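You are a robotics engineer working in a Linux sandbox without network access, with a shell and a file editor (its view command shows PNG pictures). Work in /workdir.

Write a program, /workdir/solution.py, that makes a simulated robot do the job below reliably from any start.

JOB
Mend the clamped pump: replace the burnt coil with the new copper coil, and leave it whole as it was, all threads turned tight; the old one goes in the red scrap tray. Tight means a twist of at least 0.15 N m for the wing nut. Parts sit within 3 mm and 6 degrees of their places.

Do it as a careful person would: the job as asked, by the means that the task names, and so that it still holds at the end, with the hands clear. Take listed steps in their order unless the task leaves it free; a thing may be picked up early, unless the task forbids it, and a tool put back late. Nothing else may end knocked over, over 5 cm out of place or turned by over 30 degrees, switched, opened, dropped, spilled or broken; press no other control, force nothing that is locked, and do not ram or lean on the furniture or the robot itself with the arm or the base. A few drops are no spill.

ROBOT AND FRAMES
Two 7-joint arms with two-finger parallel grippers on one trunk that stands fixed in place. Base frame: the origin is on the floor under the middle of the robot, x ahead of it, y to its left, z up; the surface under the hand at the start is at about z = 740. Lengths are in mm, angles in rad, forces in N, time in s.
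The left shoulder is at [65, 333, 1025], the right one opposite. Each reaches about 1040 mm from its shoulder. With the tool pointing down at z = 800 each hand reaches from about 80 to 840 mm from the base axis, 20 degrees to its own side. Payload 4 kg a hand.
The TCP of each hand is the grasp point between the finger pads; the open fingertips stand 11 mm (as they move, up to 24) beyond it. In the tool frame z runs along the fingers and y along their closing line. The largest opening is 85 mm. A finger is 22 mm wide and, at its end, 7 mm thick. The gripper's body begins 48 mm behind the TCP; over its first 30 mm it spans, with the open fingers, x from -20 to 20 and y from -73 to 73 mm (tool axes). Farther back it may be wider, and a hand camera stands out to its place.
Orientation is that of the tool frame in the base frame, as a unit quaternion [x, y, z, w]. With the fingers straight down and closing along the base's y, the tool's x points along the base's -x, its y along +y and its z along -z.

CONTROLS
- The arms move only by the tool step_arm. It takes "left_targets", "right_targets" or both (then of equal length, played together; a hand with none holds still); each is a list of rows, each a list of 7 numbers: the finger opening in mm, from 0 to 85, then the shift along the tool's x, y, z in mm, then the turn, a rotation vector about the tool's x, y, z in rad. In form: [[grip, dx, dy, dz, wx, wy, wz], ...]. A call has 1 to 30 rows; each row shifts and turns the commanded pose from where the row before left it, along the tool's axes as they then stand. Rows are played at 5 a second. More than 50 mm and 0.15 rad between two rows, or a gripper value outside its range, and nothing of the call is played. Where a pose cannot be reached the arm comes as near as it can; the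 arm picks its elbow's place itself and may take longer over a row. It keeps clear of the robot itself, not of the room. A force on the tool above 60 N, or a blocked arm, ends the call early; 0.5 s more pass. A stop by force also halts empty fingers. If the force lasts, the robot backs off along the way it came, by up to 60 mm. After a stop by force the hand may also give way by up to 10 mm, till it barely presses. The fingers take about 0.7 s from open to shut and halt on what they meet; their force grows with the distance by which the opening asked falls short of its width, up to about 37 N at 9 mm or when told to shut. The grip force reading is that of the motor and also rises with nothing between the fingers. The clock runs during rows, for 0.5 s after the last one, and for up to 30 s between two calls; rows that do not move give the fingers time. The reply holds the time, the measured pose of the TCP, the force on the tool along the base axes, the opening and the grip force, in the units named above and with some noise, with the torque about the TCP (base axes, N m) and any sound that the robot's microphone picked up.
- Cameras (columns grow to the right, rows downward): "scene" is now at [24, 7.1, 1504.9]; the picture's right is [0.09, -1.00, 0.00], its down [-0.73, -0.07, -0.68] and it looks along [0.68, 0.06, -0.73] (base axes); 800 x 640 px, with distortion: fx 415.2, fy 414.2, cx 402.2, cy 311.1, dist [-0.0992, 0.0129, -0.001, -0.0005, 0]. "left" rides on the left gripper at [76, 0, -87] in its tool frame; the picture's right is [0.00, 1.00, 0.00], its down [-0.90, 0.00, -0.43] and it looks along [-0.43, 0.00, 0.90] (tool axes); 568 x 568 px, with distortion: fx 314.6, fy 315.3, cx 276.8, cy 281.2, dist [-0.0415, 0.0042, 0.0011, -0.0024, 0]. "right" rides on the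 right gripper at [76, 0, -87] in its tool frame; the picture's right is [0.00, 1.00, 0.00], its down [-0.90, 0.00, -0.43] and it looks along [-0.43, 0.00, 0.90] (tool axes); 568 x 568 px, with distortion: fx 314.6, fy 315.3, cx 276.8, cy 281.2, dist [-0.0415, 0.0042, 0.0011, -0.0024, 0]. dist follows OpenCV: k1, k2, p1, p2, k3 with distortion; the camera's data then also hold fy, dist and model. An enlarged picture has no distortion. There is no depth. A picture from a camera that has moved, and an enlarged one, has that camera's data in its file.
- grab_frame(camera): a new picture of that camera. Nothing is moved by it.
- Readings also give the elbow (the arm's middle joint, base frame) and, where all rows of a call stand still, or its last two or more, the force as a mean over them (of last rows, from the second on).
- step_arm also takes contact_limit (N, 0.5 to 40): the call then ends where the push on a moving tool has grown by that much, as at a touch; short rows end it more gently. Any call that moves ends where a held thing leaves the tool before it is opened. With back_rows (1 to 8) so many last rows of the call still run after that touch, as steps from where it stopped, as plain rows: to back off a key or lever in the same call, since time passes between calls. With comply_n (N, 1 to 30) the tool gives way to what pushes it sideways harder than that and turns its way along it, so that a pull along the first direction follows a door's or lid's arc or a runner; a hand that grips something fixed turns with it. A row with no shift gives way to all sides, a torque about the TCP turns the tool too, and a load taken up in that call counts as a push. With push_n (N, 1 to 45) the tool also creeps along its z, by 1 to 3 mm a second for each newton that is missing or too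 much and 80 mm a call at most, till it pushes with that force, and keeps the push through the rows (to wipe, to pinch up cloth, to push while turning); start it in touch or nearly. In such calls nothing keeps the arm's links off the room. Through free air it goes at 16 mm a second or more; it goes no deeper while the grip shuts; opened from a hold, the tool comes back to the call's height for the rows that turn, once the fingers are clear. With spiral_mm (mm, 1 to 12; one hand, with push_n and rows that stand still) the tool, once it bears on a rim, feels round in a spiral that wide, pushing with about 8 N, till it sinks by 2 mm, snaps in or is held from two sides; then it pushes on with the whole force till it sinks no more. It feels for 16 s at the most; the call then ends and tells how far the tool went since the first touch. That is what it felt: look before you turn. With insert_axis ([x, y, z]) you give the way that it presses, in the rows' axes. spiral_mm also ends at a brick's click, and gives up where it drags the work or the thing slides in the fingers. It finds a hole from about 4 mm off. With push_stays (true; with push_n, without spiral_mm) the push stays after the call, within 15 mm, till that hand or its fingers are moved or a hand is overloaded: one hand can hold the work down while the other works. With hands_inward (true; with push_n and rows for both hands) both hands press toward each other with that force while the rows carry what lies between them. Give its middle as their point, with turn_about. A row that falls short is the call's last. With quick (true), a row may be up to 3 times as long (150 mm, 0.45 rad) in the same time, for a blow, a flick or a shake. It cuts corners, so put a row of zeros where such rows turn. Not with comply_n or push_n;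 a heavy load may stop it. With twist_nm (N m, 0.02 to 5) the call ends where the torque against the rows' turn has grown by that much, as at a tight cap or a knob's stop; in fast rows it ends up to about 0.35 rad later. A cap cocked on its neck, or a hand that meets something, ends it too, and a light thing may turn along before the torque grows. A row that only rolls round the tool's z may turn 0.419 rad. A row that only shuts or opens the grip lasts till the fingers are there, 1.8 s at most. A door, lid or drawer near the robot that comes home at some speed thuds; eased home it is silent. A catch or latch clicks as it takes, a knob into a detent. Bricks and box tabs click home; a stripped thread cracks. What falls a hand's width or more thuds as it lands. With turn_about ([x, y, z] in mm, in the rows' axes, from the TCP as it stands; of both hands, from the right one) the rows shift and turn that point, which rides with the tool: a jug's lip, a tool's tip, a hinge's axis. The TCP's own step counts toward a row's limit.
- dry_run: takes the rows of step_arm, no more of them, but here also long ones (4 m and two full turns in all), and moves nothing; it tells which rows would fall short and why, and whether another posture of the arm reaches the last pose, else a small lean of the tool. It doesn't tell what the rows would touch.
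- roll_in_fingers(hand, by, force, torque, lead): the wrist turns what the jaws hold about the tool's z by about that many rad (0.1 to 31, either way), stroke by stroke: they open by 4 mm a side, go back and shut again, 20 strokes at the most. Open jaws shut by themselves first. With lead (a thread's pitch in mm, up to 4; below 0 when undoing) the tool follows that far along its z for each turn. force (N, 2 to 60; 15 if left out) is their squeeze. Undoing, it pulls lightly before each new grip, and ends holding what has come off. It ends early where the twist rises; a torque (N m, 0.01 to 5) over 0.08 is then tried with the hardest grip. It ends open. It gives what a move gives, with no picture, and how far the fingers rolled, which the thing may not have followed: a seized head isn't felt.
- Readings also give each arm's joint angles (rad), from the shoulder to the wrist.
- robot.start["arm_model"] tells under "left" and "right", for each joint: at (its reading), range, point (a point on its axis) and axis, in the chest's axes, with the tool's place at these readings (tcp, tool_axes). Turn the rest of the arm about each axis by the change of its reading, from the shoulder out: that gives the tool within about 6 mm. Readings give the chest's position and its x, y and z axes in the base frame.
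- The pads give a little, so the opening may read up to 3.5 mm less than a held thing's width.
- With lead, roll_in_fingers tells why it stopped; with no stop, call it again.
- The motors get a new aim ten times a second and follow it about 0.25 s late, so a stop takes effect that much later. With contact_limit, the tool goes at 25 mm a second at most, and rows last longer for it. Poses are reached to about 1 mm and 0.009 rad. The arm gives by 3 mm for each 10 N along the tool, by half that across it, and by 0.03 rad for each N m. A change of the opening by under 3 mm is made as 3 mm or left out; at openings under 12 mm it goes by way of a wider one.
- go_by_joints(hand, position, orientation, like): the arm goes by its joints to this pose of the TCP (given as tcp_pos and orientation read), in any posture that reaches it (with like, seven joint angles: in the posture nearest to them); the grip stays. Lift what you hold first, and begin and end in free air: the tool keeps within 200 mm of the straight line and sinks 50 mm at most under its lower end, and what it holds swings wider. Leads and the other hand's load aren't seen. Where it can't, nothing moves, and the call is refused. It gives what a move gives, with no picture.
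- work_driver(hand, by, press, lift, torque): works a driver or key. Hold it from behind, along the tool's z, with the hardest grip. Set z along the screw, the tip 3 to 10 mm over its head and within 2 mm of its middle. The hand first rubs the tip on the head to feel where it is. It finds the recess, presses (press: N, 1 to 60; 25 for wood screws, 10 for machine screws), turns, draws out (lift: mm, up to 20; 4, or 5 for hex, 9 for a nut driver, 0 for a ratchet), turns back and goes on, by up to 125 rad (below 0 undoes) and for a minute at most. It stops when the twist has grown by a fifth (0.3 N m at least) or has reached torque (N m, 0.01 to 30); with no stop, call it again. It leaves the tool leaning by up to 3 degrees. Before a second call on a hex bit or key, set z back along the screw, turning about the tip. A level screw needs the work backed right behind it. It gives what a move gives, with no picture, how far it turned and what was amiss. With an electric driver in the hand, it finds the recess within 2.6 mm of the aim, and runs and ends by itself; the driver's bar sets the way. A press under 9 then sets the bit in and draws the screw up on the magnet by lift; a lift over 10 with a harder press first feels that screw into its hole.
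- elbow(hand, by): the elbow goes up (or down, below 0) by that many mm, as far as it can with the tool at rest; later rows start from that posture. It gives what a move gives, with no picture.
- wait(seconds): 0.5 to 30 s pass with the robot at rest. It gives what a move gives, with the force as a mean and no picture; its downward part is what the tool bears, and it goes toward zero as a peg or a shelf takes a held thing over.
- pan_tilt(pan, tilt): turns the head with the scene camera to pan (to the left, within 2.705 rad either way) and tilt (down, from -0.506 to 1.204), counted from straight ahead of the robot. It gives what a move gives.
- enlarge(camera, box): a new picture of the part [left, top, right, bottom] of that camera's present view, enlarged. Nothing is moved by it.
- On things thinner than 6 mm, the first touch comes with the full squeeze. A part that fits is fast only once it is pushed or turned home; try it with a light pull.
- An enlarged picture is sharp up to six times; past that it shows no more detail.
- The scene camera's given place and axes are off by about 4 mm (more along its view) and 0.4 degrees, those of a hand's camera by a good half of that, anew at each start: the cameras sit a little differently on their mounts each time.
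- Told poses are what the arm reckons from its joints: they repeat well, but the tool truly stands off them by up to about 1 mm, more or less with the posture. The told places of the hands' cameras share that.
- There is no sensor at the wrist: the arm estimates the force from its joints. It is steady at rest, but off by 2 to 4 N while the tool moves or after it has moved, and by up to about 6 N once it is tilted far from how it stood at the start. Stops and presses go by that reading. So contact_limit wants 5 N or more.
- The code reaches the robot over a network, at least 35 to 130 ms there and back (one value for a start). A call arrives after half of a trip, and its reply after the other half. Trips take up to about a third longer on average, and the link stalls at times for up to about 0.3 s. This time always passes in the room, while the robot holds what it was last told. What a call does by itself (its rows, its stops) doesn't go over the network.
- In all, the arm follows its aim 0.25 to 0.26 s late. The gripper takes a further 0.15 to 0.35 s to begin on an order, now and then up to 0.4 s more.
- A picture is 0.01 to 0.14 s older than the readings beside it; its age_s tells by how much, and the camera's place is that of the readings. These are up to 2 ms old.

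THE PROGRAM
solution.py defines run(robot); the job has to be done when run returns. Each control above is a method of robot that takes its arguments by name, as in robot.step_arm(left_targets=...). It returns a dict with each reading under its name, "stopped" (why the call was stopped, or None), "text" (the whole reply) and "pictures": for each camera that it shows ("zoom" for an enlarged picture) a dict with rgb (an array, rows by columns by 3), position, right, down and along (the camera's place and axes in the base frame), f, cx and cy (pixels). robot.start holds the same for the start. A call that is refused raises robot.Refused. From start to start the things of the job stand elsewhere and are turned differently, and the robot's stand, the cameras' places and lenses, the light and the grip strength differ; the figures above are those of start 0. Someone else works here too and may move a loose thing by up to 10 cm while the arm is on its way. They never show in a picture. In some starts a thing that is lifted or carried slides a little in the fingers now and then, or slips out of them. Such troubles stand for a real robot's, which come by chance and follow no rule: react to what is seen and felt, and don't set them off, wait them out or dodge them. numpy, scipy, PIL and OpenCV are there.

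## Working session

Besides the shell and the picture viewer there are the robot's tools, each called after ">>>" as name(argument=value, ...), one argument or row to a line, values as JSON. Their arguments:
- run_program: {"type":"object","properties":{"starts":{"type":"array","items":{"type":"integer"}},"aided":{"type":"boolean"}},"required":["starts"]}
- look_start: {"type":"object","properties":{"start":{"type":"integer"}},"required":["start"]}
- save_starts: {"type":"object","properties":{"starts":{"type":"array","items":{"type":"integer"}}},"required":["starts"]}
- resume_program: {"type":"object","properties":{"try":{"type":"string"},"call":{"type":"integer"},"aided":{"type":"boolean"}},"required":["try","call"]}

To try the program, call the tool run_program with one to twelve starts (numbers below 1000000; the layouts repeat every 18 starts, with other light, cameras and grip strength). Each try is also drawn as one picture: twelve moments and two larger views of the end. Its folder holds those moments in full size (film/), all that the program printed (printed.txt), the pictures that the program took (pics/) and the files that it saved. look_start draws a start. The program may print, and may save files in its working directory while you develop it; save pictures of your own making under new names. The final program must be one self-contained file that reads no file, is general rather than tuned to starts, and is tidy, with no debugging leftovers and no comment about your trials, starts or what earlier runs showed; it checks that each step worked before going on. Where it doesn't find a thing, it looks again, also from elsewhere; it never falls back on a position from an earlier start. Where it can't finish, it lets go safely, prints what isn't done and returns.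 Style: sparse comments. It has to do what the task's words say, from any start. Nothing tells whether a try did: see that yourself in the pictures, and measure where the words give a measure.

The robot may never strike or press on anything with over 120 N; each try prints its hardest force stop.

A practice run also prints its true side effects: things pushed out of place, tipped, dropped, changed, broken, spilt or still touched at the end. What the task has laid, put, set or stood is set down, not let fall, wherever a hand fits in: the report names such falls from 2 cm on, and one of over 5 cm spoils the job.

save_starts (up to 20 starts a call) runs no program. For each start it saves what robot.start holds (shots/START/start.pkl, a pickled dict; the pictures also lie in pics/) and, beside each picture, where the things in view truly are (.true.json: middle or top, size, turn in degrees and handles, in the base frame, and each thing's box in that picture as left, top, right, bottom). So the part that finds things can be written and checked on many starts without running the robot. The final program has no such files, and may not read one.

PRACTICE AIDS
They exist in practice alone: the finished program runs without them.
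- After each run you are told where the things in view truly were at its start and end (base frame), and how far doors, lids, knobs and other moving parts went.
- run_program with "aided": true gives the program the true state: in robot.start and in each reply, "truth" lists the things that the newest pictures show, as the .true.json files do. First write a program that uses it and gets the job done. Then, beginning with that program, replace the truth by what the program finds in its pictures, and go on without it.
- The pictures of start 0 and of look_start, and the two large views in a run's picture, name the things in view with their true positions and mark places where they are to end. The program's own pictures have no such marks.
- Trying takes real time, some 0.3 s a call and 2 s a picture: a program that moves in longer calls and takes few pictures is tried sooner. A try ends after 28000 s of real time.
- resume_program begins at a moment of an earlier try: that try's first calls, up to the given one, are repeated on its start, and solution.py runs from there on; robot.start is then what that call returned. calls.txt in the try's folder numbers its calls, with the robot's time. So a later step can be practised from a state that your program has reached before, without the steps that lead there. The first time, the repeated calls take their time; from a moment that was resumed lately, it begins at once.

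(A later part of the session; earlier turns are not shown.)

```bash
cd /workdir; cat dev/log.py; echo ------; cat dev/gym.py; echo -----; cat dev/drop.py; echo ----; cat dev/f.sh dev/g.sh dev/sum.sh dev/lg.sh dev/res.sh; echo ----; cat dev/lib.py
```

```text
# ==== dev logging
import traceback, time as _time
np.set_printoptions(precision=1, suppress=True, linewidth=220)
_S = dict(t=0, n=0, truth=[], calls=0, depth=0)
def _ps(p): return 'None' if p is None else '%s y%.1f l%.1f' % (p[:3, 3], np.degrees(heading(p)), np.degrees(lean(p)))
def _log(*a): print('%4d %6.1f' % (_S['calls'], _S['t']), ' ' * _S['depth'], *a, flush=True)
_NAMES = {'left wing nut': 'wing nut', 'right wing nut': 'wing nut', 'cover': 'volute cover', 'new coil': 'new copper coil', 'scrap tray': 'red scrap tray'}
def _tr(part):
    out = [t for t in _S['truth'] if t['name'] == _NAMES.get(part.name, part.name) and 'centre' in t]
    if not out or part.pose is None: return ''
    t = min(out, key=lambda t: norm(np.array(t['centre']) - part.middle))
    return 'TRUE %s foot %s y%s t%s' % (t['centre'][:2], t['foot_top_z'][0], t['yaw'] + 90, t['tilt'])
class _Robot:
    def __init__(s, r): s._r = r; s.start = r.start; s.Refused = r.Refused
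    def __getattr__(s, n):
        f = getattr(s._r, n)
        def g(**k):
            rep = f(**k); _S['calls'] += 1
            _S['t'] = rep.get('time_s', _S['t']); _S['truth'] = rep.get('truth', _S['truth'])
            extra = [l for l in rep['text'].split('\n') if l.startswith(('sound', 'heard', 'micro')) or 'thud' in l or 'crack' in l or 'click' in l]
            if rep.get('stopped') or extra: _log('  stop:', (rep.get('stopped') or '')[:90], extra or '', [l for l in rep['text'].split('\n') if 'first touch' in l] or '')
            job = _S.get('job')
            for t in rep.get('truth', []):
                if 'centre' not in t or t['name'] in ('pump impeller', 'seal ring', 'wing nut', 'thumb nut', 'shop towel'): continue
                if sum(u['name'] == t['name'] for u in rep['truth']) > 1: continue
                old = _S.setdefault('last', {}).get(t['name']); now = np.r_[t['centre'], t['yaw'] / 1.5]
                busy = _S.get('busy') is not None and _NAMES.get(_S['busy'].name, _S['busy'].name) == t['name']
                if old is not None and not busy and 1.5 < norm(now - old[0]) < 100 and not old[2]: _log('  TRUE MOVED', t['name'], now - old[0], 'since', old[1])
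                _S['last'][t['name']] = (now, _S['calls'], busy)
            for arm in job.arms if job and _S['truth'] else []:
                if arm.load and arm.load.place == 'hand' and arm.side + '_tcp_pos' in rep:
                    tool = frame(rep[arm.side + '_tcp_pos'], Rotation.from_quat(rep[arm.side + '_orientation']).as_matrix())
                    out = [t for t in _S['truth'] if t['name'] == _NAMES.get(arm.load.name, arm.load.name) and 'centre' in t]
                    if not out: continue
                    t = min(out, key=lambda t: norm(np.array(t['centre']) - tool[:3, 3]))
                    rel = apply(inv(tool), t['centre']); old = _S.get('rel')
                    if old is None or old[0] is not arm.load.grip or old[2] is not arm.load: _S['rel'] = (arm.load.grip, rel, arm.load)
                    elif norm(rel - old[1]) > 3:
                        _log('  TRUE SLIDE', arm.load.name, rel - old[1], 'tilt', t['tilt'], 'foot', t['foot_top_z'][0]); _S['rel'] = (arm.load.grip, rel, arm.load)
                if not arm.load: _S['rel'] = None if not any(a.load for a in job.arms) else _S.get('rel')
            return rep
        return g
def _draw(shot, shape, pose, others, text):
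    im = shot.rgb.copy()
    for u, v in shot.outline(shape, pose, others)[1]: cv2.circle(im, (int(round(u)), int(round(v))), 1, (0, 255, 0), -1)
    cv2.putText(im, text, (4, 34), 0, 0.7, (255, 255, 0), 2)
    cv2.imwrite('v%04d.jpg' % _S['calls'], im[..., ::-1], [1, 80])
_match = match
def match(shot, shape, poses, shifts, step, play, others=(), axes=np.eye(3), keep=4):
    t = _time.process_time()
    m, p = _match(shot, shape, poses, shifts, step, play, others, axes, keep)
    name = next((k for k, v in globals().items() if v is shape), 'PUMP')
    _log('  match %s %.2f (tint %.2f)' % (name, m, shot.tint_share(shape, p, others)), _ps(p), 'cpu %.1f' % (_time.process_time() - t))
    _draw(shot, shape, p, others, '%s %.2f' % (name, m))
    return m, p
def _wrap(name, after=None):
    f = getattr(Job, name)
    def g(self, *a, **k):
        words = [x.name if isinstance(x, Part) else x.side if isinstance(x, Arm) else x for x in a if isinstance(x, (Part, Arm, str, int, float))]
        if after is None: _log(name, *words)
        if name == 'take': _S['busy'] = a[1]
        _S['depth'] += 1
        try: r = f(self, *a, **k)
        finally: _S['depth'] -= 1
        if after: _log(name, *words, '->', *after(self, r, *a))
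        return r
    setattr(Job, name, g)
for _n in ('deliver', 'search', 'take', 'set_down', 'insert', 'unscrew', 'start_thread', 'tighten', 'tell_coils', 'hunt_on_pump'): _wrap(_n)
_wrap('calibrate', lambda s, r, arm: (_ps(s.pump), arm.camera.mount[:3, 3], rotvec(arm.camera.mount) * 1000))
_wrap('search', lambda s, r, part: (part.place, _ps(part.pose), _tr(part)))
_wrap('refit_pump', lambda s, r, *a: (_ps(s.pump),))
_wrap('look', lambda s, r, arm, part: (r, _ps(part.pose), _tr(part)))
_wrap('look_at_load', lambda s, r, arm: (r, 'slid', (arm.load.in_hand @ arm.load.grip.pose)[:3, 3], np.degrees(rotvec(arm.load.in_hand @ arm.load.grip.pose)), _ps(arm.load.pose), _tr(arm.load)))
_wrap('lower', lambda s, r, arm, goal, lim: ('gap %.1f' % r, 'off', (arm.load.pose - goal)[:2, 3], _tr(arm.load)))
_wrap('feel_in', lambda s, r, arm, goal: ('gap %.1f' % r, 'off', (arm.load.pose - goal)[:2, 3], _tr(arm.load)))
_wrap('shut_on', lambda s, r, arm, part, grip: (arm.width, arm.pose[:3, 3], 'j', arm.joints, _tr(part)))
_wrap("turn_nut", lambda s, r, arm, *a: ("%.2f" % arm.load.unscrewed, "w", arm.width, "Mz %.2f" % arm.moment[2]) + ((arm.pose[:3, 3], _tr(arm.load)) if abs(a[0]) > 2 else ()))
_wrap('comes_off', lambda s, r, arm: (r, arm.pose[:3, 3]))
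_wrap('let_go', lambda s, r, arm, place: ('Mz %.2f' % arm.moment[2],))
_wrap('plan', lambda s, r, part, grips, goals: (len(grips), len(goals), r and '%s w%.1f flaw %.1f low %d slant %.0f roll %.0f -> lean %.0f' % (r[0].side, r[1].width, r[1].flaw, r[1].low, np.degrees(slant(part.pose @ r[1].pose)), np.degrees(np.arcsin((part.pose @ r[1].pose)[2, 1])), np.degrees(lean(part.stance(inv(r[1].pose)))))))
_wrap('make_room'); _wrap('check_housing')
import pickle as _pk
def _dump(job):
    if any(a.load for a in job.arms) or job.clutter is None: return
    st = dict(pump=job.pump, level=job.level, bare=np.packbits(job.bare), clutter=np.packbits(job.clutter), step=_S.get('step'), ring=job.ring in job.parts, calls=_S['calls'],
              parts={p.name: {k: getattr(p, k) for k in ('pose', 'place', 'unscrewed', 'slack', 'seat')} for p in job.parts},
              arms=[(a.camera.mount, a.calibrated, a.opening, a.resting) for a in job.arms], D=_S.get('D'))
    _pk.dump(st, open('state%04d.pkl' % _S['calls'], 'wb'))
_free = Job.free_hands
def _fh(self): _free(self); _dump(self)
Job.free_hands = _fh
_steps = Job.steps
def _st(self):
    def mark(i, f):
        def g(): _S['step'] = i; f()
        return g
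    return [(n, mark(i, f)) for i, (n, f) in enumerate(_steps(self))][_S.get('from', 0):]
Job.steps = _st
_init = Job.__init__
def _i(self, r):
    if 'RESUME' not in globals():
        _init(self, r); _S['job'] = self
        return _pk.dump({k: v for k, v in r.start.items() if k != 'truth'}, open('start.pkl', 'wb'))
    now, r.start = r.start, _pk.loads(RESUME[0]); st = _pk.loads(RESUME[1])
    _pk.dump(r.start, open('start.pkl', 'wb'))
    _init(self, r); _S['job'] = self
    shape = Plan.POINTS.shape[:2]; un = lambda a: np.unpackbits(a)[:shape[0] * shape[1]].reshape(shape)
    self.pump, self.level, self.bare, self.clutter = st['pump'], st['level'], un(st['bare']), un(st['clutter']) > 0
    if st['ring']: self.parts.append(self.ring); self.housing.shape = BARE_HOUSING
    for p in self.parts: p.__dict__.update(st['parts'][p.name])
    if 'left_tcp_pos' not in now: now = r.wait(seconds=0.5); _S['calls'] = 1
    for a, s in zip(self.arms, st['arms']): a.camera.mount, a.calibrated, a.opening, a.resting = s; a.read(now)
    _S['from'], _S['D'] = st['step'], st['D']; _S['calls'] += st['calls']
    if st['ring'] and st['step'] == 11: self.parts.remove(self.ring)
Job.__init__ = _i
_run = run
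def run(robot):
    try: _run(_Robot(robot))
    except Exception: traceback.print_exc(); print(traceback.format_exc())
    _log('END'); print('\n' * 3000)
------

# ==== dev: drop a part again and again beside the pump and stand it up
def _gym(self):
    rng = np.random.default_rng(int(abs(self.robot.start['left_tcp_pos'][0]) * 10) + SEED)
    part = {'nut': self.nuts[0], 'coil': self.new, 'cover': self.cover, 'housing': self.housing, 'bridge': self.bridge}[WHAT]
    for k in range(ROUNDS):
        while True:
            choice = self.plan(part, part.kind.grips, self.spots(part))
            arm, grip = choice
            try:
                if self.take(arm, part, grip): break
            except Mishap as m:
                print('Trying again', m); self.free_hands()
                if part.place is None: self.search(part)
        for _ in range(300):
            p = self.pump[:3, 3] + (rng.uniform(-200, 20), rng.uniform(-200, 200), 0)
            tool = arm.facing(np.r_[p[:2], self.level + rng.uniform(90, 160)], rng.uniform(-2, 2)) @ frame(axes=turn(Y * rng.uniform(-0.6, 0.9)))
            if arm.posture(tool) is not None and arm.posture(raised(tool, 100)) is not None and self.strain(arm, part, grip, tool, tool @ part.in_hand) < 9 and norm(p - self.tray.pose[:3, 3]) > 110 and not self.over_pump(p) and (self.bare[Plan.cells(p)]): break
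        try:
            self.travel(arm, tool)
            self.robot.step_arm(**{arm.side + '_targets': [[min(85, arm.width + 10.), 0, 0, 0, 0, 0, 0]] * 6})
            arm.play(STILL * 4)
        except Mishap: pass
        if arm.load: part.place, arm.load = None, None
        _log('DROP', k); t0, n = _S['t'], 0
        for n in range(10):
            try:
                self.free_hands()
                if part.place is None: self.search(part)
                if part.place != 'pump' and lean(part.pose) < 0.05 and self.plan(part, part.kind.grips, self.spots(part)): break
                if not self.carry(part, 'bench'): self.make_room(part)
            except Mishap as m: print('Trying again:', m)
        part.tried.clear()
        _log('STOOD after', n, 'in %.0f s' % (_S['t'] - t0), _tr(part))
def _gsteps(self):
    all_ = _steps(self)
    return all_[:{'nut': 2, 'coil': 1, 'cover': 4, 'housing': 5, 'bridge': 6}[WHAT]] + [('gym', functools.partial(_gym, self))]
Job.steps = _gsteps
SEED, WHAT, ROUNDS = 0, 'nut', 8
-----

# ==== dev: practice drops near the pump
_D = dict(rng=None, key=None, near=None)
_S.setdefault('D', None)
_play = Arm.play
def _dplay(self, rows, **o):
    part = self.load
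    if not part or part.place != 'hand' or 'push_n' in o or 'twist_nm' in o or o.get('contact_limit', 20) < 20: return _play(self, rows, **o)
    job = _S['job']
    if _S['D'] is None: _S['D'] = {}
    if _D['rng'] is None: _D['rng'] = np.random.default_rng(int(abs(job.robot.start['left_tcp_pos'][0]) * 10) + SEED)
    rng = _D['rng']
    if _D['key'] is not _D.get('new'):
        _D['key'] = _D.get('new'); _D['way'] = 0
        out = apart(part.pose, job.pump @ part.seat) < 10
        n = _S['D'].get(part.name, 0)
        _D['near'], _D['at'] = (rng.uniform(0, 70), rng.uniform(0, 30)) if not out else (200, rng.uniform(20, 140))
        if n >= COUNT.get(part.name.split()[-1], 0) or (out and rng.random() > OUT) or _D['flaw']: _D['at'] = 1e9
    pose = self.pose.copy()
    for k, row in enumerate(rows):
        pose = pose @ frame(row[:3], turn(row[3:]))
        if apart(pose @ part.in_hand, job.pump @ part.seat) < _D['near'] + 3: _D['way'] += norm(row[:3])
        if _D['way'] > _D['at']:
            _D['at'] = 1e9; _S['D'][part.name] = _S['D'].get(part.name, 0) + 1
            stop = _play(self, rows[:k + 1], **o)
            rel = apply(inv(job.pump), part.pose[:3, 3])
            self.robot.step_arm(**{self.side + '_targets': [[min(85, self.width + 10.), 0, 0, 0, 0, 0, 0]] * 6})
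            seen = ''
            for cam in (self.side, 'scene'):
                if not seen: self.robot.grab_frame(camera=cam)
                for t in _S['truth']:
                    if t['name'] == _NAMES.get(part.name, part.name) and 'centre' in t and not seen and not any(p is not part and p.shape is part.shape and norm(p.middle - t['centre']) < 8 for p in job.nuts):
                        seen = 'rest %s foot %.0f tilt %s went %.0f' % (apply(inv(job.pump), t['centre']), t['foot_top_z'][0] - 740, t['tilt'], norm(np.array(t['centre'][:2]) - part.middle[:2]))
            _log('DROP', part.name, 'from', rel, seen)
            return _play(self, STILL * 3)
    return _play(self, rows, **o)
Arm.play = _dplay
_shut = Job.shut_on
def _dshut(self, arm, part, grip): _D['new'] = object(); _D['flaw'] = grip.flaw; return _shut(self, arm, part, grip)
Job.shut_on = _dshut
def _skip(self, nut): nut.slack = False; return True
Job.tighten = _skip
SEED, OUT = 0, 0.3
COUNT = dict(nut=2, cover=1, housing=1, bridge=1, coil=1)
----
f () 
{ 
    dev/lg.sh $R start$1 | grep -v 'turn_nut\|comes_off\|refit_pump\|^\.\.\.\|stop: contact' | grep -v 'match .* 0\.[0-3][0-9] ' | awk -v a=$2 -v b=$3 '($1>=a && $1<=b && $1+0>0) {p=1} ($1+0>b) {p=0} p' | sed -e 's/np.float64//' -e 's/^ *\([0-9]*\) [0-9.]* /\1 /' | cut -c1-150
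}
#!/bin/bash
for s in ${@:2}; do echo "== $s"; /workdir/dev/lg.sh $1 start$s | awk '/DROP/ {p=1} p' | grep 'plan .*low\|plan.*None\|search .*->\|Trying\|Stopped\|STOOD\|DROP\|MOVED\|Error\|make_room' | grep -v 'flaw 0.0 low 0 slant -\?0 ' | sed -e 's/^ *\([0-9]*\) [0-9.]* /\1 /' -e 's/\(left\|right\) wing //' -e 's/-> [0-9]* [0-9]* //' -e 's/ foot [0-9.]*//' -e 's/Trying again: //' -e 's/\.0\([],]\)/\1/g' | cut -c1-110; done
#!/bin/bash
for d in /workdir/runs/$1_*; do s=${d##*_}; echo "== $s $(grep END $d/printed.txt)"; /workdir/dev/lg.sh $1 $s | grep 'SLIDE\|MOVED\|DROP\|make_room\|Trying\|Stopped\|search\|feel_in\|look .* False\|load.*False\|thud\|crack\|tight at\|Error\|Traceback' | cut -c1-150 | head -${2:-14}; done
#!/bin/bash
sed -e 's/stop: stopped in row [0-9]* (\(left\|right\) hand): /stop: /' -e 's/the force on the tool changed by as much as was asked.*/contact/' -e 's/it sank and bears again, or is held from two sides; the comm[a-z]*/sank/' -e 's/the \(left\|right\) tool went since the first touch//' -e 's/ cpu [0-9.]*//' -e 's/array//g' -e 's/  */ /g' /workdir/runs/$1*$2/printed.txt | cut -c1-190
#!/bin/bash
# res.sh TRYDIR CALL [extra]: build a solution that resumes from that state
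cd /workdir
python3 - "$1" "$2" <<'P'
import sys, base64, zlib, pickle, numpy as np
d, n = 'runs/' + sys.argv[1], int(sys.argv[2])
s = pickle.load(open(d + '/start.pkl', 'rb'))
for p in s['pictures'].values(): p['rgb'] = np.asarray(p['rgb'])
b = [base64.b64encode(zlib.compress(x)).decode() for x in (pickle.dumps(s), open(d + '/state%04d.pkl' % n, 'rb').read())]
open('/tmp/resume.py', 'w').write('import base64, zlib\nRESUME = [zlib.decompress(base64.b64decode(x)) for x in %r]\n' % b)
P
./mk.sh "$3 /tmp/resume.py"
----
import glob, json, time, pickle, sys
for _f in sorted(glob.glob('/workdir/src/*.py')): exec(compile(open(_f).read(), _f, 'exec'))
np.set_printoptions(precision=2, suppress=True, linewidth=200)
def load(n):
    n = n[:-4] if n.endswith('.png') else n
    d = json.load(open(n + '.json'))
    d = {k: (np.array(v) if isinstance(v, list) else v) for k, v in d.items()}
    d['rgb'] = cv2.imread(n + '.png')[..., ::-1].copy()
    return d
def und(c):
    if 'dist' not in c: return c
    K=np.array([[c['f'],0,c['cx']],[0,c['fy'],c['cy']],[0,0,1]]);K2=K.copy();K2[1,1]=c['f']
    return dict(c,rgb=cv2.undistort(c['rgb'],K,np.array(c['dist']),None,K2))
def draw(shot, things, text=''):
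    im = shot.rgb.copy()
    for k, (shape, pose) in enumerate(things):
        _, uv, _ = shot.outline(shape, pose, things[:k] + things[k+1:], 4000)
        for u, v in uv: cv2.circle(im, (int(round(u)), int(round(v))), 0 if shot.scale(pose[:3,3]) < 3 else 1, [(0,255,0),(255,0,255),(0,255,255),(255,255,0)][k % 4], -1)
    cv2.putText(im, text, (4, 16), 0, 0.5, (255, 255, 0), 1)
    return im
def sheet(ims, cols=3, out='/tmp/m.png', size=None):
    if size: ims = [cv2.resize(i, (size, size * i.shape[0] // i.shape[1]), interpolation=cv2.INTER_AREA) for i in ims]
    h = max(i.shape[0] for i in ims); w = max(i.shape[1] for i in ims)
    ims = [np.pad(i, ((0, h - i.shape[0]), (0, w - i.shape[1]), (0, 0))) for i in ims]
    ims += [np.zeros_like(ims[0])] * (-len(ims) % cols)
    cv2.imwrite(out, np.vstack([np.hstack(ims[i:i + cols]) for i in range(0, len(ims), cols)])[..., ::-1])
def ps(p): return '%s yaw %.1f lean %.1f' % (p[:3, 3], np.degrees(heading(p)), np.degrees(lean(p)))
import os, re
class _R:
    Refused = Exception
    def __init__(s, start): s.start = start
def job_at(run, call):
    d = '/workdir/runs/' + run
    n = max(int(f[5:9]) for f in os.listdir(d) if f.startswith('state') and int(f[5:9]) <= call)
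    st = pickle.load(open(d + '/state%04d.pkl' % n, 'rb'))
    job = Job(_R(pickle.load(open(d + '/start.pkl', 'rb'))))
    shape = Plan.POINTS.shape[:2]; un = lambda a: np.unpackbits(a)[:shape[0] * shape[1]].reshape(shape)
    job.pump, job.level, job.bare, job.clutter = st['pump'], st['level'], un(st['bare']), un(st['clutter']) > 0
    if st['ring'] and job.ring not in job.parts: job.parts.append(job.ring)
    for p in job.parts: p.__dict__.update(st['parts'].get(p.name, {}))
    for a, s in zip(job.arms, st['arms']): a.camera.mount, a.calibrated, a.opening, a.resting = s
    return job
def shot_at(run, call, job=None, side=0, opening=None):
    d = '/workdir/runs/' + run
    calls = [int(l.split()[0]) for l in open(d + '/calls.txt') if 'enlarge' in l]
    pic = load(sorted(glob.glob(d + '/pics/*_zoom.png'), key=lambda f: int(os.path.basename(f).split('_')[0]))[calls.index(call)])
    job = job or job_at(run, call); cam = job.arms[side].camera
    return Shot(pic, cam.mount, cam.gains, [] if opening is None else [(hand_shape(opening, False), camera_pose(pic) @ inv(HAND_CAMERA))])
def logged(run, pattern):
    """call and pose of logged matches"""
    out = []
    for l in open('/workdir/runs/' + run + '/printed.txt'):
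        m = re.match(r' *(\d+) .*match (\w+) ([\d.]+) \(tint [\d.]+\) \[(.*)\] y(\S+) l(\S+)', l)
        if m and m[2] == pattern: out.append((int(m[1]), float(m[3]), np.array(m[4].split(), float), float(m[5]), float(m[6])))
    return out
```

```bash
cd /workdir; ls runs | tail -5; dev/g.sh 024 2 5 | head -150
```

```text
023_start8
024_start16
024_start2
024_start5
024_start8
== 2
138 DROP 0
145 search nut -> bench [437.2 80.8 756.2] y-100.8 l179.4 TRUE [438, 80] y233.0 t180
145 plan nut left w13.5 flaw 1.3 low 0 slant -14 roll 0 -> lean 100
165 search nut -> bench [ 556.5 -134.2 739.9] y61.7 l0.0 TRUE [556, -135] y242.0 t0
165 STOOD after 1 in 56 s TRUE [556, -135] y242.0 t0
181 DROP 1
186 search nut -> bench [512.8 310.9 739.9] y-73.9 l0.0 TRUE [514, 310] y106.0 t0
186 STOOD after 0 in 6 s TRUE [514, 310] y106.0 t0
201 DROP 2
206 search nut -> bench [573.4 174.1 756.8] y12.9 l179.4 TRUE [574, 174] y109.0 t180
206 plan nut left w13.5 flaw 1.3 low 0 slant -14 roll 0 -> lean 99
the fingers missed the nut
218 plan nut left w13.4 flaw 1.4 low 0 slant -0 roll 0 -> lean 113
228 search nut -> bench [575.6 228.7 756.5] y-67.1 l178.8 TRUE [576, 228] y110.0 t180
228 plan nut left w13.5 flaw 1.3 low 0 slant -14 roll -0 -> lean 99
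253 search nut -> bench [ 552.9 -124. 737.2] y168.5 l0.9 TRUE [554, -125] y-11.0 t0
253 plan nut left w3.2 flaw 0.0 low 0 slant 1 roll -1 -> lean 0
253 STOOD after 3 in 130 s TRUE [554, -125] y-11.0 t0
253 plan nut left w3.2 flaw 0.0 low 0 slant 1 roll -1 -> lean 0
266 DROP 3
274 search nut -> bench [598.3 19.3 739.9] y-127.7 l0.0 TRUE [599, 18] y52.0 t0
274 STOOD after 0 in 18 s TRUE [599, 18] y52.0 t0
290 DROP 4
295 search nut -> bench [619. 285.3 744.7] y27.4 l89.4 TRUE [618, 293] y-79.0 t90
295 plan nut left w29.5 flaw 2.6 low 1 slant -14 roll -2 -> lean 17
the fingers missed the nut
308 plan nut left w29.3 flaw 4.0 low 1 slant 29 roll -0 -> lean 26
318 search nut -> bench [618.7 274.5 739.9] y70.2 l0.0 TRUE [619, 274] y250.0 t0
318 STOOD after 2 in 60 s TRUE [619, 274] y250.0 t0
332 DROP 5
337 search nut -> bench [479.1 120.2 739.9] y68.5 l0.0 TRUE [480, 120] y249.0 t0
337 STOOD after 0 in 7 s TRUE [480, 120] y249.0 t0
353 DROP 6
358 search nut -> bench [553.3 248.1 748.6] y-15.8 l119.0 TRUE [556, 255] y-15.0 t120
358 plan nut left w30.2 flaw 3.0 low 1 slant -29 roll 0 -> lean 24
the fingers missed the nut
375 plan nut left w30.2 flaw 3.0 low 1 slant -29 roll 0 -> lean 23
the fingers missed the nut
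385 plan nut left w29.8 flaw 2.9 low 1 slant -29 roll 0 -> lean 26
the fingers missed the nut
401 plan nut left w30.2 flaw 3.0 low 1 slant -29 roll 1 -> lean 23
the fingers missed the nut
417 plan nut left w30.2 flaw 2.1 low 1 slant 0 roll -1 -> lean 84
440 search nut -> bench [ 567.4 -121.2 750.7] y-44.8 l120.3 TRUE [573, -116] y-44.0 t120
440 plan nut left w29.8 flaw 2.9 low 1 slant 29 roll -1 -> lean 57
470 search nut -> bench [ 569.3 -120.2 750.3] y-44.0 l120.0 TRUE [575, -115] y-44.0 t120
470 plan nut left w30.2 flaw 2.1 low 1 slant 0 roll 0 -> lean 54
the nut slipped out of the fingers
486 search nut -> bench [ 556.1 -136.2 739.9] y-135.1 l0.0 TRUE [556, -137] y225.0 t0
486 STOOD after 7 in 251 s TRUE [556, -137] y225.0 t0
502 DROP 7
507 search nut -> bench [536.5 273.1 739.9] y74.0 l0.0 TRUE [537, 272] y74.0 t0
507 STOOD after 0 in 6 s TRUE [537, 272] y74.0 t0
== 5
147 DROP 0
154 search nut -> bench [ 565. -247.6 745.1] y-70.7 l90.8 TRUE [573, -248] y1.0 t90
154 plan nut right w29.3 flaw 3.3 low 1 slant -29 roll -0 -> lean 17
the fingers missed the nut
168 plan nut right w29.1 flaw 3.0 low 1 slant -14 roll -0 -> lean 17
178 search nut -> bench [ 568.2 -251. 743.5] y-132.3 l90.7 TRUE [576, -255] y155.0 t90
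178 plan nut right w29.2 flaw 3.3 low 1 slant 29 roll -0 -> lean 28
the fingers missed the nut
196 plan nut right w29.4 flaw 3.2 low 1 slant -29 roll 1 -> lean 17
the right hand fell short of its aim
292 search nut -> bench [ 564. -249.5 744.1] y154.7 l43.1 TRUE [557, -249] y156.0 t44
292 plan nut right w13.4 flaw 1.3 low 0 slant 14 roll -0 -> lean 0
311 STOOD after 5 in 529 s TRUE [570, -261] y33.0 t0
326 DROP 1
331 search nut -> bench [ 464.7 -185.6 739.8] y58.7 l0.0 TRUE [464, -186] y59.0 t0
331 STOOD after 0 in 4 s TRUE [464, -186] y59.0 t0
344 DROP 2
349 search nut -> bench [462.4 64.1 739.8] y3.7 l0.0 TRUE [462, 64] y4.0 t0
349 STOOD after 0 in 4 s TRUE [462, 64] y4.0 t0
363 DROP 3
383 search nut -> bench [ 552.3 -145.2 756.9] y65.6 l178.7 TRUE [552, -146] y89.0 t180
383 plan nut right w13.5 flaw 1.3 low 1 slant 43 roll 1 -> lean 104
409 search nut -> bench [ 526.4 -268.2 739.8] y60.6 l0.0 TRUE [525, -269] y61.0 t0
409 STOOD after 1 in 136 s TRUE [525, -269] y61.0 t0
418 DROP 4
423 search nut -> bench [ 525.8 -269.2 739.8] y59.5 l0.0 TRUE [525, -269] y60.0 t0
423 STOOD after 0 in 4 s TRUE [525, -269] y60.0 t0
436 DROP 5
442 search nut -> bench [ 492.2 -183.9 756.5] y158.2 l178.6 TRUE [491, -184] y117.0 t180
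442 plan nut right w13.5 flaw 1.3 low 0 slant -14 roll 1 -> lean 101
463 search nut -> bench [334.4 -1.2 739.8] y77.4 l0.0 TRUE [334, -2] y77.0 t0
463 STOOD after 1 in 62 s TRUE [334, -2] y77.0 t0
477 DROP 6
486 search nut -> bench [ 450.9 -317.9 737.7] y64.8 l0.6 TRUE [450, -317] y65.0 t0
486 STOOD after 0 in 5 s TRUE [450, -317] y65.0 t0
499 DROP 7
506 search nut -> bench [ 655.2 -267.9 745.7] y-24.9 l96.3 TRUE [659, -260] y60.0 t90
506 plan nut right w30.8 flaw 3.0 low 1 slant -29 roll 0 -> lean 23
515 TRUE MOVED pump leaflet [ 3. -1. 0. 0.] since 514
the right hand met something on its way
515 plan nut right w29.0 flaw 3.9 low 1 slant 29 roll 0 -> lean 28
the fingers missed the nut
532 plan nut right w29.1 flaw 4.1 low 1 slant 0 roll 0 -> lean 25
544 search nut -> bench [ 640.2 -292. 744.9] y-71.2 l90.3 TRUE [649, -292] y0.0 t90
544 plan nut right w29.1 flaw 4.4 low 1 slant 0 roll 0 -> lean 24
the nut slipped out of the fingers
568 search nut -> bench [ 515.9 -324.2 756.5] y-162.0 l178.5 TRUE [515, -324] y225.0 t180
568 plan nut right w13.5 flaw 1.3 low 0 slant -14 roll 0 -> lean 101
592 search nut -> bench [334.9 -0.7 739.8] y76.8 l0.0 TRUE [334, -1] y77.0 t0
592 STOOD after 5 in 217 s TRUE [334, -1] y77.0 t0
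```

```bash
cd /workdir; R=024; source dev/f.sh; f 2 280 420
```

```text
284 shut_on left right wing nut -> 3.2 [598. 19.3 774.7] j [ 0.3 1. -0.4 1.1 0.4 1.1 1.5] TRUE [598.0, 19.0] foot 740.0 y53.0 t1
289 stop: ['heard: thud'] 
289 TRUE SLIDE right wing nut [-58.1 -16.6 82.6] tilt 90 foot 735.0
290 DROP 4
290 search right wing nut
295 match NUT 0.79 (tint 0.96) [619. 285.3 744.7] y-152.6 l89.4
295 search right wing nut -> bench [619. 285.3 744.7] y27.4 l89.4 TRUE [618.0, 293.0] foot 735.0 y-79.0 t90
295 plan right wing nut -> 460 128 left w29.5 flaw 2.6 low 1 slant -14 roll -2 -> lean 17
295 take left right wing nut
299 match NUT 0.87 (tint 0.67) [619.6 284.8 745.9] y29.5 l89.4
299 look left right wing nut -> True [619.5 285.3 746.6] y29.5 l89.4 TRUE [618.0, 293.0] foot 735.0 y-79.0 t90
Trying again: the fingers missed the right wing nut
308 plan right wing nut -> 456 128 left w29.3 flaw 4.0 low 1 slant 29 roll -0 -> lean 26
308 take left right wing nut
313 look left right wing nut -> False [619.5 285.3 746.6] y29.5 l89.4 TRUE [619.0, 274.0] foot 740.0 y250.0 t0
313 search right wing nut
318 match NUT 0.79 (tint 0.78) [618.7 274.5 739.9] y70.2 l0.0
318 search right wing nut -> bench [618.7 274.5 739.9] y70.2 l0.0 TRUE [619.0, 274.0] foot 740.0 y250.0 t0
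318 plan right wing nut -> 2 128 left w3.2 flaw 0.0 low 0 slant 0 roll -0 -> lean 0
318 STOOD after 2 in 60 s TRUE [619.0, 274.0] foot 740.0 y250.0 t0
318 plan right wing nut -> 2 128 left w3.2 flaw 0.0 low 0 slant 0 roll -0 -> lean 0
318 take left right wing nut
322 match NUT 0.82 (tint 0.65) [619. 274.3 739.9] y69.9 l0.0
322 look left right wing nut -> True [619. 274.3 739.9] y69.9 l0.0 TRUE [619.0, 274.0] foot 740.0 y250.0 t0
326 shut_on left right wing nut -> 3.2 [618.5 274.5 775.3] j [ 0.2 0.9 0.3 1.4 -0.3 0.9 -1.1] TRUE [618.0, 274.0] foot 740.0 y250.0 t1
331 stop: ['heard: thud'] 
331 TRUE SLIDE right wing nut [-37.7 -0.4 78.7] tilt 0 foot 740.0
332 DROP 5
332 search right wing nut
337 match NUT 0.77 (tint 0.80) [479.1 120.2 739.9] y68.5 l0.0
337 search right wing nut -> bench [479.1 120.2 739.9] y68.5 l0.0 TRUE [480.0, 120.0] foot 740.0 y249.0 t0
337 plan right wing nut -> 2 128 left w3.2 flaw 0.0 low 0 slant 0 roll -0 -> lean 0
337 STOOD after 0 in 7 s TRUE [480.0, 120.0] foot 740.0 y249.0 t0
337 plan right wing nut -> 2 128 left w3.2 flaw 0.0 low 0 slant 0 roll -0 -> lean 0
337 take left right wing nut
341 match NUT 0.81 (tint 0.69) [479. 120.2 739.9] y68.5 l0.0
341 look left right wing nut -> True [479. 120.2 739.9] y68.5 l0.0 TRUE [480.0, 120.0] foot 740.0 y249.0 t0
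347 shut_on left right wing nut -> 3.2 [479.1 120.3 775.1] j [ 0.6 0.7 0.2 1.8 -0.2 0.7 -1.4] TRUE [479.0, 120.0] foot 740.0 y248.0 t1
352 stop: ['heard: thud'] 
352 TRUE SLIDE right wing nut [-52.7 -19.4 93.7] tilt 120 foot 735.0
353 DROP 6
353 search right wing nut
358 match NUT 0.69 (tint 0.98) [553.3 248.1 748.6] y164.2 l119.0
358 search right wing nut -> bench [553.3 248.1 748.6] y-15.8 l119.0 TRUE [556.0, 255.0] foot 735.0 y-15.0 t120
358 plan right wing nut -> 442 128 left w30.2 flaw 3.0 low 1 slant -29 roll 0 -> lean 24
358 take left right wing nut
362 match NUT 0.78 (tint 0.80) [552.8 244.6 748. ] y-14.0 l118.0
362 look left right wing nut -> True [553.5 247. 750. ] y-14.0 l118.0 TRUE [556.0, 255.0] foot 735.0 y-15.0 t120
Trying again: the fingers missed the right wing nut
375 plan right wing nut -> 454 128 left w30.2 flaw 3.0 low 1 slant -29 roll 0 -> lean 23
375 take left right wing nut
376 match NUT 0.78 (tint 0.78) [554.3 245. 749.8] y-12.4 l120.9
376 look left right wing nut -> True [554.5 245.7 750.4] y-12.4 l120.9 TRUE [557.0, 253.0] foot 735.0 y-13.0 t120
Trying again: the fingers missed the right wing nut
385 plan right wing nut -> 464 128 left w29.8 flaw 2.9 low 1 slant -29 roll 0 -> lean 26
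385 take left right wing nut
387 match NUT 0.82 (tint 0.78) [554.2 241.9 749. ] y-12.2 l117.6
387 look left right wing nut -> True [554.4 243.1 750. ] y-12.2 l117.6 TRUE [557.0, 251.0] foot 735.0 y-12.0 t120
Trying again: the fingers missed the right wing nut
401 plan right wing nut -> 452 128 left w30.2 flaw 3.0 low 1 slant -29 roll 1 -> lean 23
401 take left right wing nut
403 match NUT 0.86 (tint 0.81) [556.1 240.3 748.4] y-26.5 l118.9
403 look left right wing nut -> True [556.4 242.3 750.1] y-26.5 l118.9 TRUE [560.0, 249.0] foot 735.0 y-27.0 t120
Trying again: the fingers missed the right wing nut
417 plan right wing nut -> 442 128 left w30.2 flaw 2.1 low 1 slant 0 roll -1 -> lean 84
417 take left right wing nut
```

```bash
cd /workdir; sed -n 296,310p runs/024_start2/calls.txt | cut -c1-260; sed -n 359,402p runs/024_start2/calls.txt | cut -c1-260; ls runs/024_start2 | head -20; ls runs/024_start2/pics | sed -n 1,5p;  dev/lg.sh 024 start2 | awk '$1>=358 && $1<=402' | cut -c1-170
```

```text
296 605.9 s step_arm
297 609.5 s step_arm
298 611.6 s step_arm
299 611.7 s enlarge
300 613.6 s step_arm
301 615.9 s step_arm
302 616.7 s step_arm
303 617.5 s step_arm
304 619.8 s step_arm
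305 620.6 s step_arm
306 622.5 s step_arm
307 623.7 s step_arm
308 625.4 s step_arm
309 631.8 s step_arm
310 633.2 s step_arm
359 727.1 s step_arm
360 730.6 s step_arm
361 732.9 s step_arm
362 733.0 s enlarge
363 735.8 s step_arm
364 736.6 s step_arm
365 737.4 s step_arm
366 739.7 s step_arm
367 740.5 s step_arm
368 741.3 s step_arm
369 742.1 s step_arm
370 742.9 s step_arm
371 745.4 s step_arm
372 746.2 s step_arm
373 747.6 s step_arm
374 749.4 s step_arm
375 751.2 s step_arm
376 756.1 s enlarge
377 758.1 s step_arm
378 758.9 s step_arm
379 761.2 s step_arm
380 762.0 s step_arm
381 764.4 s step_arm
382 765.2 s step_arm
383 766.6 s step_arm
384 768.3 s step_arm
385 770.0 s step_arm
386 776.5 s step_arm
387 776.6 s enlarge
388 778.6 s step_arm
389 779.4 s step_arm
390 780.3 s step_arm
391 781.1 s step_arm
392 783.4 s step_arm
393 784.2 s step_arm
394 785.0 s step_arm
395 785.8 s step_arm
396 786.6 s step_arm
397 789.2 s step_arm
398 790.0 s step_arm
399 791.4 s step_arm
400 792.8 s step_arm
401 794.6 s step_arm
402 800.9 s step_arm
calls.txt
film
film.png
pics
printed.txt
solution.py
start.pkl
state0012.pkl
state0122.pkl
state0138.pkl
state0165.pkl
state0181.pkl
state0201.pkl
state0218.pkl
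state0228.pkl
state0253.pkl
state0266.pkl
state0290.pkl
state0308.pkl
state0318.pkl
000_left.json
000_left.png
000_right.json
000_right.png
000_scene.json
 358 715.0 match NUT 0.25 (tint 0.94) [555.3 252.2 739.9] y172.9 l0.0
 358 715.0 match NUT 0.29 (tint 0.97) [555. 252.1 739.6] y173.2 l2.2
 358 715.0 match NUT 0.69 (tint 0.98) [553.3 248.1 748.6] y164.2 l119.0
 358 715.0 search right wing nut -> bench [553.3 248.1 748.6] y-15.8 l119.0 TRUE [556.0, 255.0] foot 735.0 y-15.0 t120
 358 715.0 plan right wing nut -> 442 128 left w30.2 flaw 3.0 low 1 slant -29 roll 0 -> lean 24
 358 715.0 take left right wing nut
 362 732.9 match NUT 0.78 (tint 0.80) [552.8 244.6 748. ] y-14.0 l118.0
 362 732.9 look left right wing nut -> True [553.5 247. 750. ] y-14.0 l118.0 TRUE [556.0, 255.0] foot 735.0 y-15.0 t120
 371 745.4 stop: contact
 375 751.2 plan right wing nut -> 454 128 left w30.2 flaw 3.0 low 1 slant -29 roll 0 -> lean 23
 375 751.2 take left right wing nut
 376 751.2 match NUT 0.78 (tint 0.78) [554.3 245. 749.8] y-12.4 l120.9
 376 751.2 look left right wing nut -> True [554.5 245.7 750.4] y-12.4 l120.9 TRUE [557.0, 253.0] foot 735.0 y-13.0 t120
 381 764.4 stop: contact
 385 770.0 plan right wing nut -> 464 128 left w29.8 flaw 2.9 low 1 slant -29 roll 0 -> lean 26
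 385 770.0 take left right wing nut
 387 776.5 match NUT 0.82 (tint 0.78) [554.2 241.9 749. ] y-12.2 l117.6
 387 776.5 look left right wing nut -> True [554.4 243.1 750. ] y-12.2 l117.6 TRUE [557.0, 251.0] foot 735.0 y-12.0 t120
 397 789.2 stop: contact
 401 794.6 plan right wing nut -> 452 128 left w30.2 flaw 3.0 low 1 slant -29 roll 1 -> lean 23
 401 794.6 take left right wing nut
```

```bash
cd /workdir; dev/lg.sh 024 start16 | grep -v '^$' | tail -32 | cut -c1-260; tail -5 runs/024_start16/calls.txt
```

```text
 219 392.2 shut_on left right wing nut -> 3.2 [555.4 145.7 775.6] j [ 0.4 0.8 0.1 1.6 -0.1 0.8 -1. ] TRUE [556.0, 146.0] foot 740.0 y40.0 t0
 224 402.3 TRUE SLIDE right wing nut [ 35. -17.9 78.9] tilt 90 foot 735.0
 225 404.1 DROP 3
 225 404.1 search right wing nut
 230 409.9 match NUT 0.27 (tint 0.88) [557. 380.6 741. ] y75.0 l0.0
 230 409.9 match NUT 0.27 (tint 0.88) [557.3 380.4 740.5] y75.2 l2.9
 230 409.9 match NUT 0.69 (tint 0.89) [560.9 378.6 747.3] y-147.1 l90.2
 230 409.9 search right wing nut -> bench [560.9 378.6 747.3] y32.9 l90.2 TRUE [555.0, 385.0] foot 735.0 y-39.0 t90
 230 409.9 plan right wing nut -> 456 128 left w29.2 flaw 3.1 low 1 slant -14 roll 0 -> lean 17
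 230 409.9 take left right wing nut
 234 430.4 match NUT 0.83 (tint 0.74) [562.2 378.2 745.8] y33.0 l90.4
 234 430.4 look left right wing nut -> True [561. 379.2 747.8] y33.0 l90.4 TRUE [555.0, 385.0] foot 735.0 y-39.0 t90
 237 437.2 stop: contact
Trying again: the fingers missed the right wing nut
 241 442.4 plan right wing nut -> 454 128 left w29.4 flaw 3.2 low 1 slant 29 roll -0 -> lean 27
 241 442.4 take left right wing nut
 245 457.7 match NUT 0.73 (tint 0.97) [566.1 387.8 746. ] y38.0 l89.0
 245 457.7 look left right wing nut -> True [565.9 387.8 747.7] y38.0 l89.0 TRUE [559.0, 393.0] foot 735.0 y-34.0 t90
Trying again: the fingers missed the right wing nut
 253 471.0 plan right wing nut -> 456 128 left w29.5 flaw 3.4 low 1 slant 29 roll -0 -> lean 26
 253 471.0 take left right wing nut
 255 478.6 match NUT 0.20 (tint 0.43) [566. 379.2 745.5] y56.6 l88.1
 255 478.6 look left right wing nut -> False [565.9 387.8 747.7] y38.0 l89.0 TRUE [553.0, 383.0] foot 735.0 y-76.0 t120
 255 478.6 search right wing nut
 260 484.0 match NUT 0.40 (tint 0.85) [557. 384.1 741. ] y105.3 l0.0
 260 484.0 match NUT 0.41 (tint 0.86) [556.7 384.1 740.8] y105.5 l1.0
 260 484.0 match NUT 0.72 (tint 0.97) [559.2 384.4 750.8] y-75.8 l119.6
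 260 484.0 search right wing nut -> bench [559.2 384.4 750.8] y104.2 l119.6 TRUE [553.0, 383.0] foot 735.0 y-76.0 t120
 260 484.0 plan right wing nut -> 440 128 right w30.0 flaw 3.5 low 1 slant -43 roll -0 -> lean 17
 260 484.0 take right right wing nut
Stopped: it found no way there; nothing moved. Not done: gym.
 265 502.5 END
261 495.9 s step_arm
262 498.3 s go_by_joints
263 499.3 s step_arm
264 500.4 s step_arm
265 502.5 s go_by_joints
```

```bash
cd /workdir; R=024; source dev/f.sh; f 5 176 300 | head -70; dev/g.sh 024 8 | head -60
```

```text
178 match NUT 0.76 (tint 0.97) [ 568.2 -251. 743.5] y47.7 l90.7
178 search right wing nut -> bench [ 568.2 -251. 743.5] y-132.3 l90.7 TRUE [576.0, -255.0] foot 735.0 y155.0 t90
178 plan right wing nut -> 454 128 right w29.2 flaw 3.3 low 1 slant 29 roll -0 -> lean 28
178 take right right wing nut
182 match NUT 0.84 (tint 0.97) [ 568. -250.3 740.4] y-132.4 l90.1
182 look right right wing nut -> True [ 568.5 -250.5 746.5] y-132.4 l90.1 TRUE [576.0, -255.0] foot 735.0 y155.0 t90
Trying again: the fingers missed the right wing nut
196 plan right wing nut -> 460 128 right w29.4 flaw 3.2 low 1 slant -29 roll 1 -> lean 17
196 take right right wing nut
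201 look right right wing nut -> False [ 568.5 -250.5 746.5] y-132.4 l90.1 TRUE [557.0, -249.0] foot 733.0 y156.0 t44
201 search right wing nut
Trying again: the right hand fell short of its aim
207 search right wing nut
211 match NUT 0.40 (tint 0.97) [ 564.2 -250.4 745. ] y-23.3 l45.4
222 match NUT 0.45 (tint 0.90) [ 564. -249.5 744.1] y-25.3 l43.1
241 match NUT 0.42 (tint 0.36) [ 612.7 -370.1 744.2] y88.6 l43.3
280 match NUT 0.42 (tint 0.92) [ 563.9 -249.4 743.6] y-25.1 l44.4
292 search right wing nut -> bench [ 564. -249.5 744.1] y154.7 l43.1 TRUE [557.0, -249.0] foot 733.0 y156.0 t44
292 plan right wing nut -> 592 128 right w13.4 flaw 1.3 low 0 slant 14 roll -0 -> lean 0
292 take right right wing nut
296 match NUT 0.57 (tint 0.97) [ 564. -249.7 742.4] y155.6 l45.2
296 look right right wing nut -> True [ 564.3 -249.8 744.5] y155.6 l45.2 TRUE [557.0, -249.0] foot 733.0 y156.0 t44
== 8
129 DROP 0
134 search nut -> bench [556.6 248.1 756.5] y97.4 l179.1 TRUE [556, 248] y265.0 t180
134 plan nut left w13.4 flaw 1.3 low 0 slant -14 roll -0 -> lean 99
159 search nut -> bench [445.8 154.9 740. ] y96.5 l0.0 TRUE [445, 155] y-84.0 t0
159 STOOD after 1 in 63 s TRUE [445, 155] y-84.0 t0
173 DROP 1
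178 search nut -> bench [447.8 250.8 744.6] y154.0 l88.3 TRUE [446, 242] y261.0 t90
178 plan nut left w29.5 flaw 2.8 low 1 slant -14 roll 3 -> lean 17
196 STOOD after 1 in 50 s TRUE [447, 164] y137.0 t0
206 DROP 2
211 search nut -> bench [451.5 164.2 740. ] y-51.3 l0.0 TRUE [450, 164] y128.0 t0
211 STOOD after 0 in 4 s TRUE [450, 164] y128.0 t0
228 DROP 3
234 search nut -> bench [511.2 124.4 757. ] y58.4 l178.9 TRUE [511, 124] y205.0 t180
234 plan nut left w13.5 flaw 1.3 low 0 slant -14 roll 0 -> lean 101
the nut slipped out of the fingers
254 search nut -> bench [532.5 130. 746.8] y-37.7 l88.9 TRUE [539, 134] y214.0 t90
254 plan nut left w18.1 flaw 2.5 low 1 slant -29 roll 0 -> lean 89
283 search nut -> bench [456.1 171.3 746.9] y-84.2 l119.1 TRUE [464, 171] y-87.0 t120
283 plan nut left w30.2 flaw 2.0 low 1 slant 0 roll 0 -> lean 85
the nut slipped out of the fingers
304 search nut -> bench [510.4 164.5 750.8] y-147.4 l120.2 TRUE [514, 157] y213.0 t120
304 plan nut left w30.0 flaw 5.7 low 1 slant 43 roll -0 -> lean 45
the left hand met something on its way
313 plan nut left w20.4 flaw 7.9 low 1 slant -29 roll -11 -> lean 24
the fingers missed the nut
326 plan nut left w28.6 flaw 4.2 low 1 slant -29 roll 0 -> lean 114
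the nut slipped out of the fingers
352 search nut -> bench [507.3 55.9 744.5] y149.2 l91.3 TRUE [504, 48] y255.0 t90
352 plan nut left w29.6 flaw 3.4 low 1 slant 0 roll 1 -> lean 25
375 STOOD after 7 in 340 s TRUE [456, 276] y183.0 t0
391 DROP 4
397 search nut -> bench [528.8 152.3 756.2] y119.1 l179.8 TRUE [528, 153] y67.0 t180
397 plan nut left w13.4 flaw 1.1 low 1 slant -43 roll -0 -> lean 71
424 search nut -> bench [444.3 159.8 740. ] y42.2 l0.0 TRUE [443, 160] y222.0 t0
424 STOOD after 1 in 73 s TRUE [443, 160] y222.0 t0
438 DROP 5
448 search nut -> bench [700.7 26.8 744.4] y14.3 l90.0 TRUE [700, 35] y267.0 t90
448 plan nut left w29.5 flaw 3.1 low 1 slant 29 roll 2 -> lean 27
the left hand met something on its way
456 plan nut left w30.1 flaw 2.8 low 1 slant -14 roll -0 -> lean 23
the left hand fell short of its aim
465 plan nut left w29.3 flaw 3.6 low 1 slant 29 roll 0 -> lean 28
the left hand met something on its way
475 plan nut left w30.2 flaw 2.1 low 1 slant -29 roll -10 -> lean 17
the left hand fell short of its aim
485 plan nut left w29.4 flaw 4.2 low 1 slant -29 roll -4 -> lean 17
the fingers missed the nut
500 plan nut left w29.4 flaw 4.3 low 1 slant 29 roll 4 -> lean 27
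513 search nut -> bench [745.2 5.5 747.8] y120.0 l91.5 TRUE [735, 3] y11.0 t90
513 plan nut left w28.8 flaw 6.4 low 1 slant 14 roll 0 -> lean 51
the fingers missed the nut
532 plan nut right w27.1 flaw 4.7 low 1 slant -14 roll -0 -> lean 80
558 search nut -> bench [739.4 13.6 746.2] y112.5 l91.1 TRUE [730, 13] y3.0 t90
558 plan nut left w18.0 flaw 4.4 low 1 slant -43 roll 0 -> lean 91
the fingers missed the nut
577 plan nut left w18.1 flaw 3.9 low 1 slant 43 roll -0 -> lean 90
590 search nut -> bench [716.9 -15.4 745.7] y-13.7 l93.0 TRUE [715, -7] y94.0 t90
590 STOOD after 9 in 317 s TRUE [715, -7] y94.0 t90
```

```bash
cd /workdir; ls runs/024_start2/pics | wc -l; ls runs/024_start2/pics | sort -n | sed -n '7,40p' | tr '\n' ' '; ls runs/024_start2/film; cat dev/mont.py; cat dev/sub.py
```

```text
148
005_zoom.json 005_zoom.png 006_zoom.json 006_zoom.png 007_zoom.json 007_zoom.png 008_zoom.json 008_zoom.png 009_zoom.json 009_zoom.png 010_zoom.json 010_zoom.png 011_zoom.json 011_zoom.png 012_zoom.json 012_zoom.png 013_zoom.json 013_zoom.png 015_zoom.json 015_zoom.png 021_zoom.json 021_zoom.png 025_zoom.json 025_zoom.png 029_zoom.json 029_zoom.png 032_zoom.json 032_zoom.png 036_zoom.json 036_zoom.png 037_zoom.json 037_zoom.png 151_zoom.json 151_zoom.png 00_0s.png
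01_43s.png
02_83s.png
03_119s.png
04_170s.png
05_240s.png
06_300s.png
07_430s.png
08_612s.png
09_767s.png
10_898s.png
11_1004s.png
import sys
from PIL import Image, ImageDraw
def mont(files, out='/tmp/m.png', cols=3, rot=0, size=None):
    ims=[Image.open(f).convert('RGB').rotate(rot,expand=True) for f in files]
    if size: ims=[i.resize((size,int(size*i.height/i.width)),Image.LANCZOS) for i in ims]
    w=max(i.width for i in ims);h=max(i.height for i in ims)
    W=Image.new('RGB',(w*min(cols,len(ims)),h*((len(ims)+cols-1)//cols)))
    for k,i in enumerate(ims):
        ImageDraw.Draw(i).text((3,3),'/'.join(files[k].split('/')[-2:]),fill=(255,255,0))
        W.paste(i,((k%cols)*w,(k//cols)*h))
    W.save(out)
if __name__=='__main__':
    import argparse
    a=argparse.ArgumentParser();a.add_argument('f',nargs='+');a.add_argument('-o',default='/tmp/m.png');a.add_argument('-c',type=int,default=3);a.add_argument('-r',type=int,default=0);a.add_argument('-s',type=int,default=None)
    a=a.parse_args();mont(a.f,a.o,a.c,a.r,a.s)
def sub(f,a,b):
    f='/workdir/src/'+{1:'1_shapes.py',2:'2_vision.py',3:'3_arm.py',4:'4_job.py'}[f] if isinstance(f,int) else f
    s=open(f).read(); assert s.count(a)==1,(s.count(a),a); open(f,'w').write(s.replace(a,b))
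def cut(f,a,b,new):
    f='/workdir/src/'+{1:'1_shapes.py',2:'2_vision.py',3:'3_arm.py',4:'4_job.py'}[f] if isinstance(f,int) else f
    s=open(f).read(); assert s.count(a)==1,(s.count(a),a); i=s.index(a); j=s.index(b,i+1) if b else len(s); open(f,'w').write(s[:i]+new+s[j:])
```

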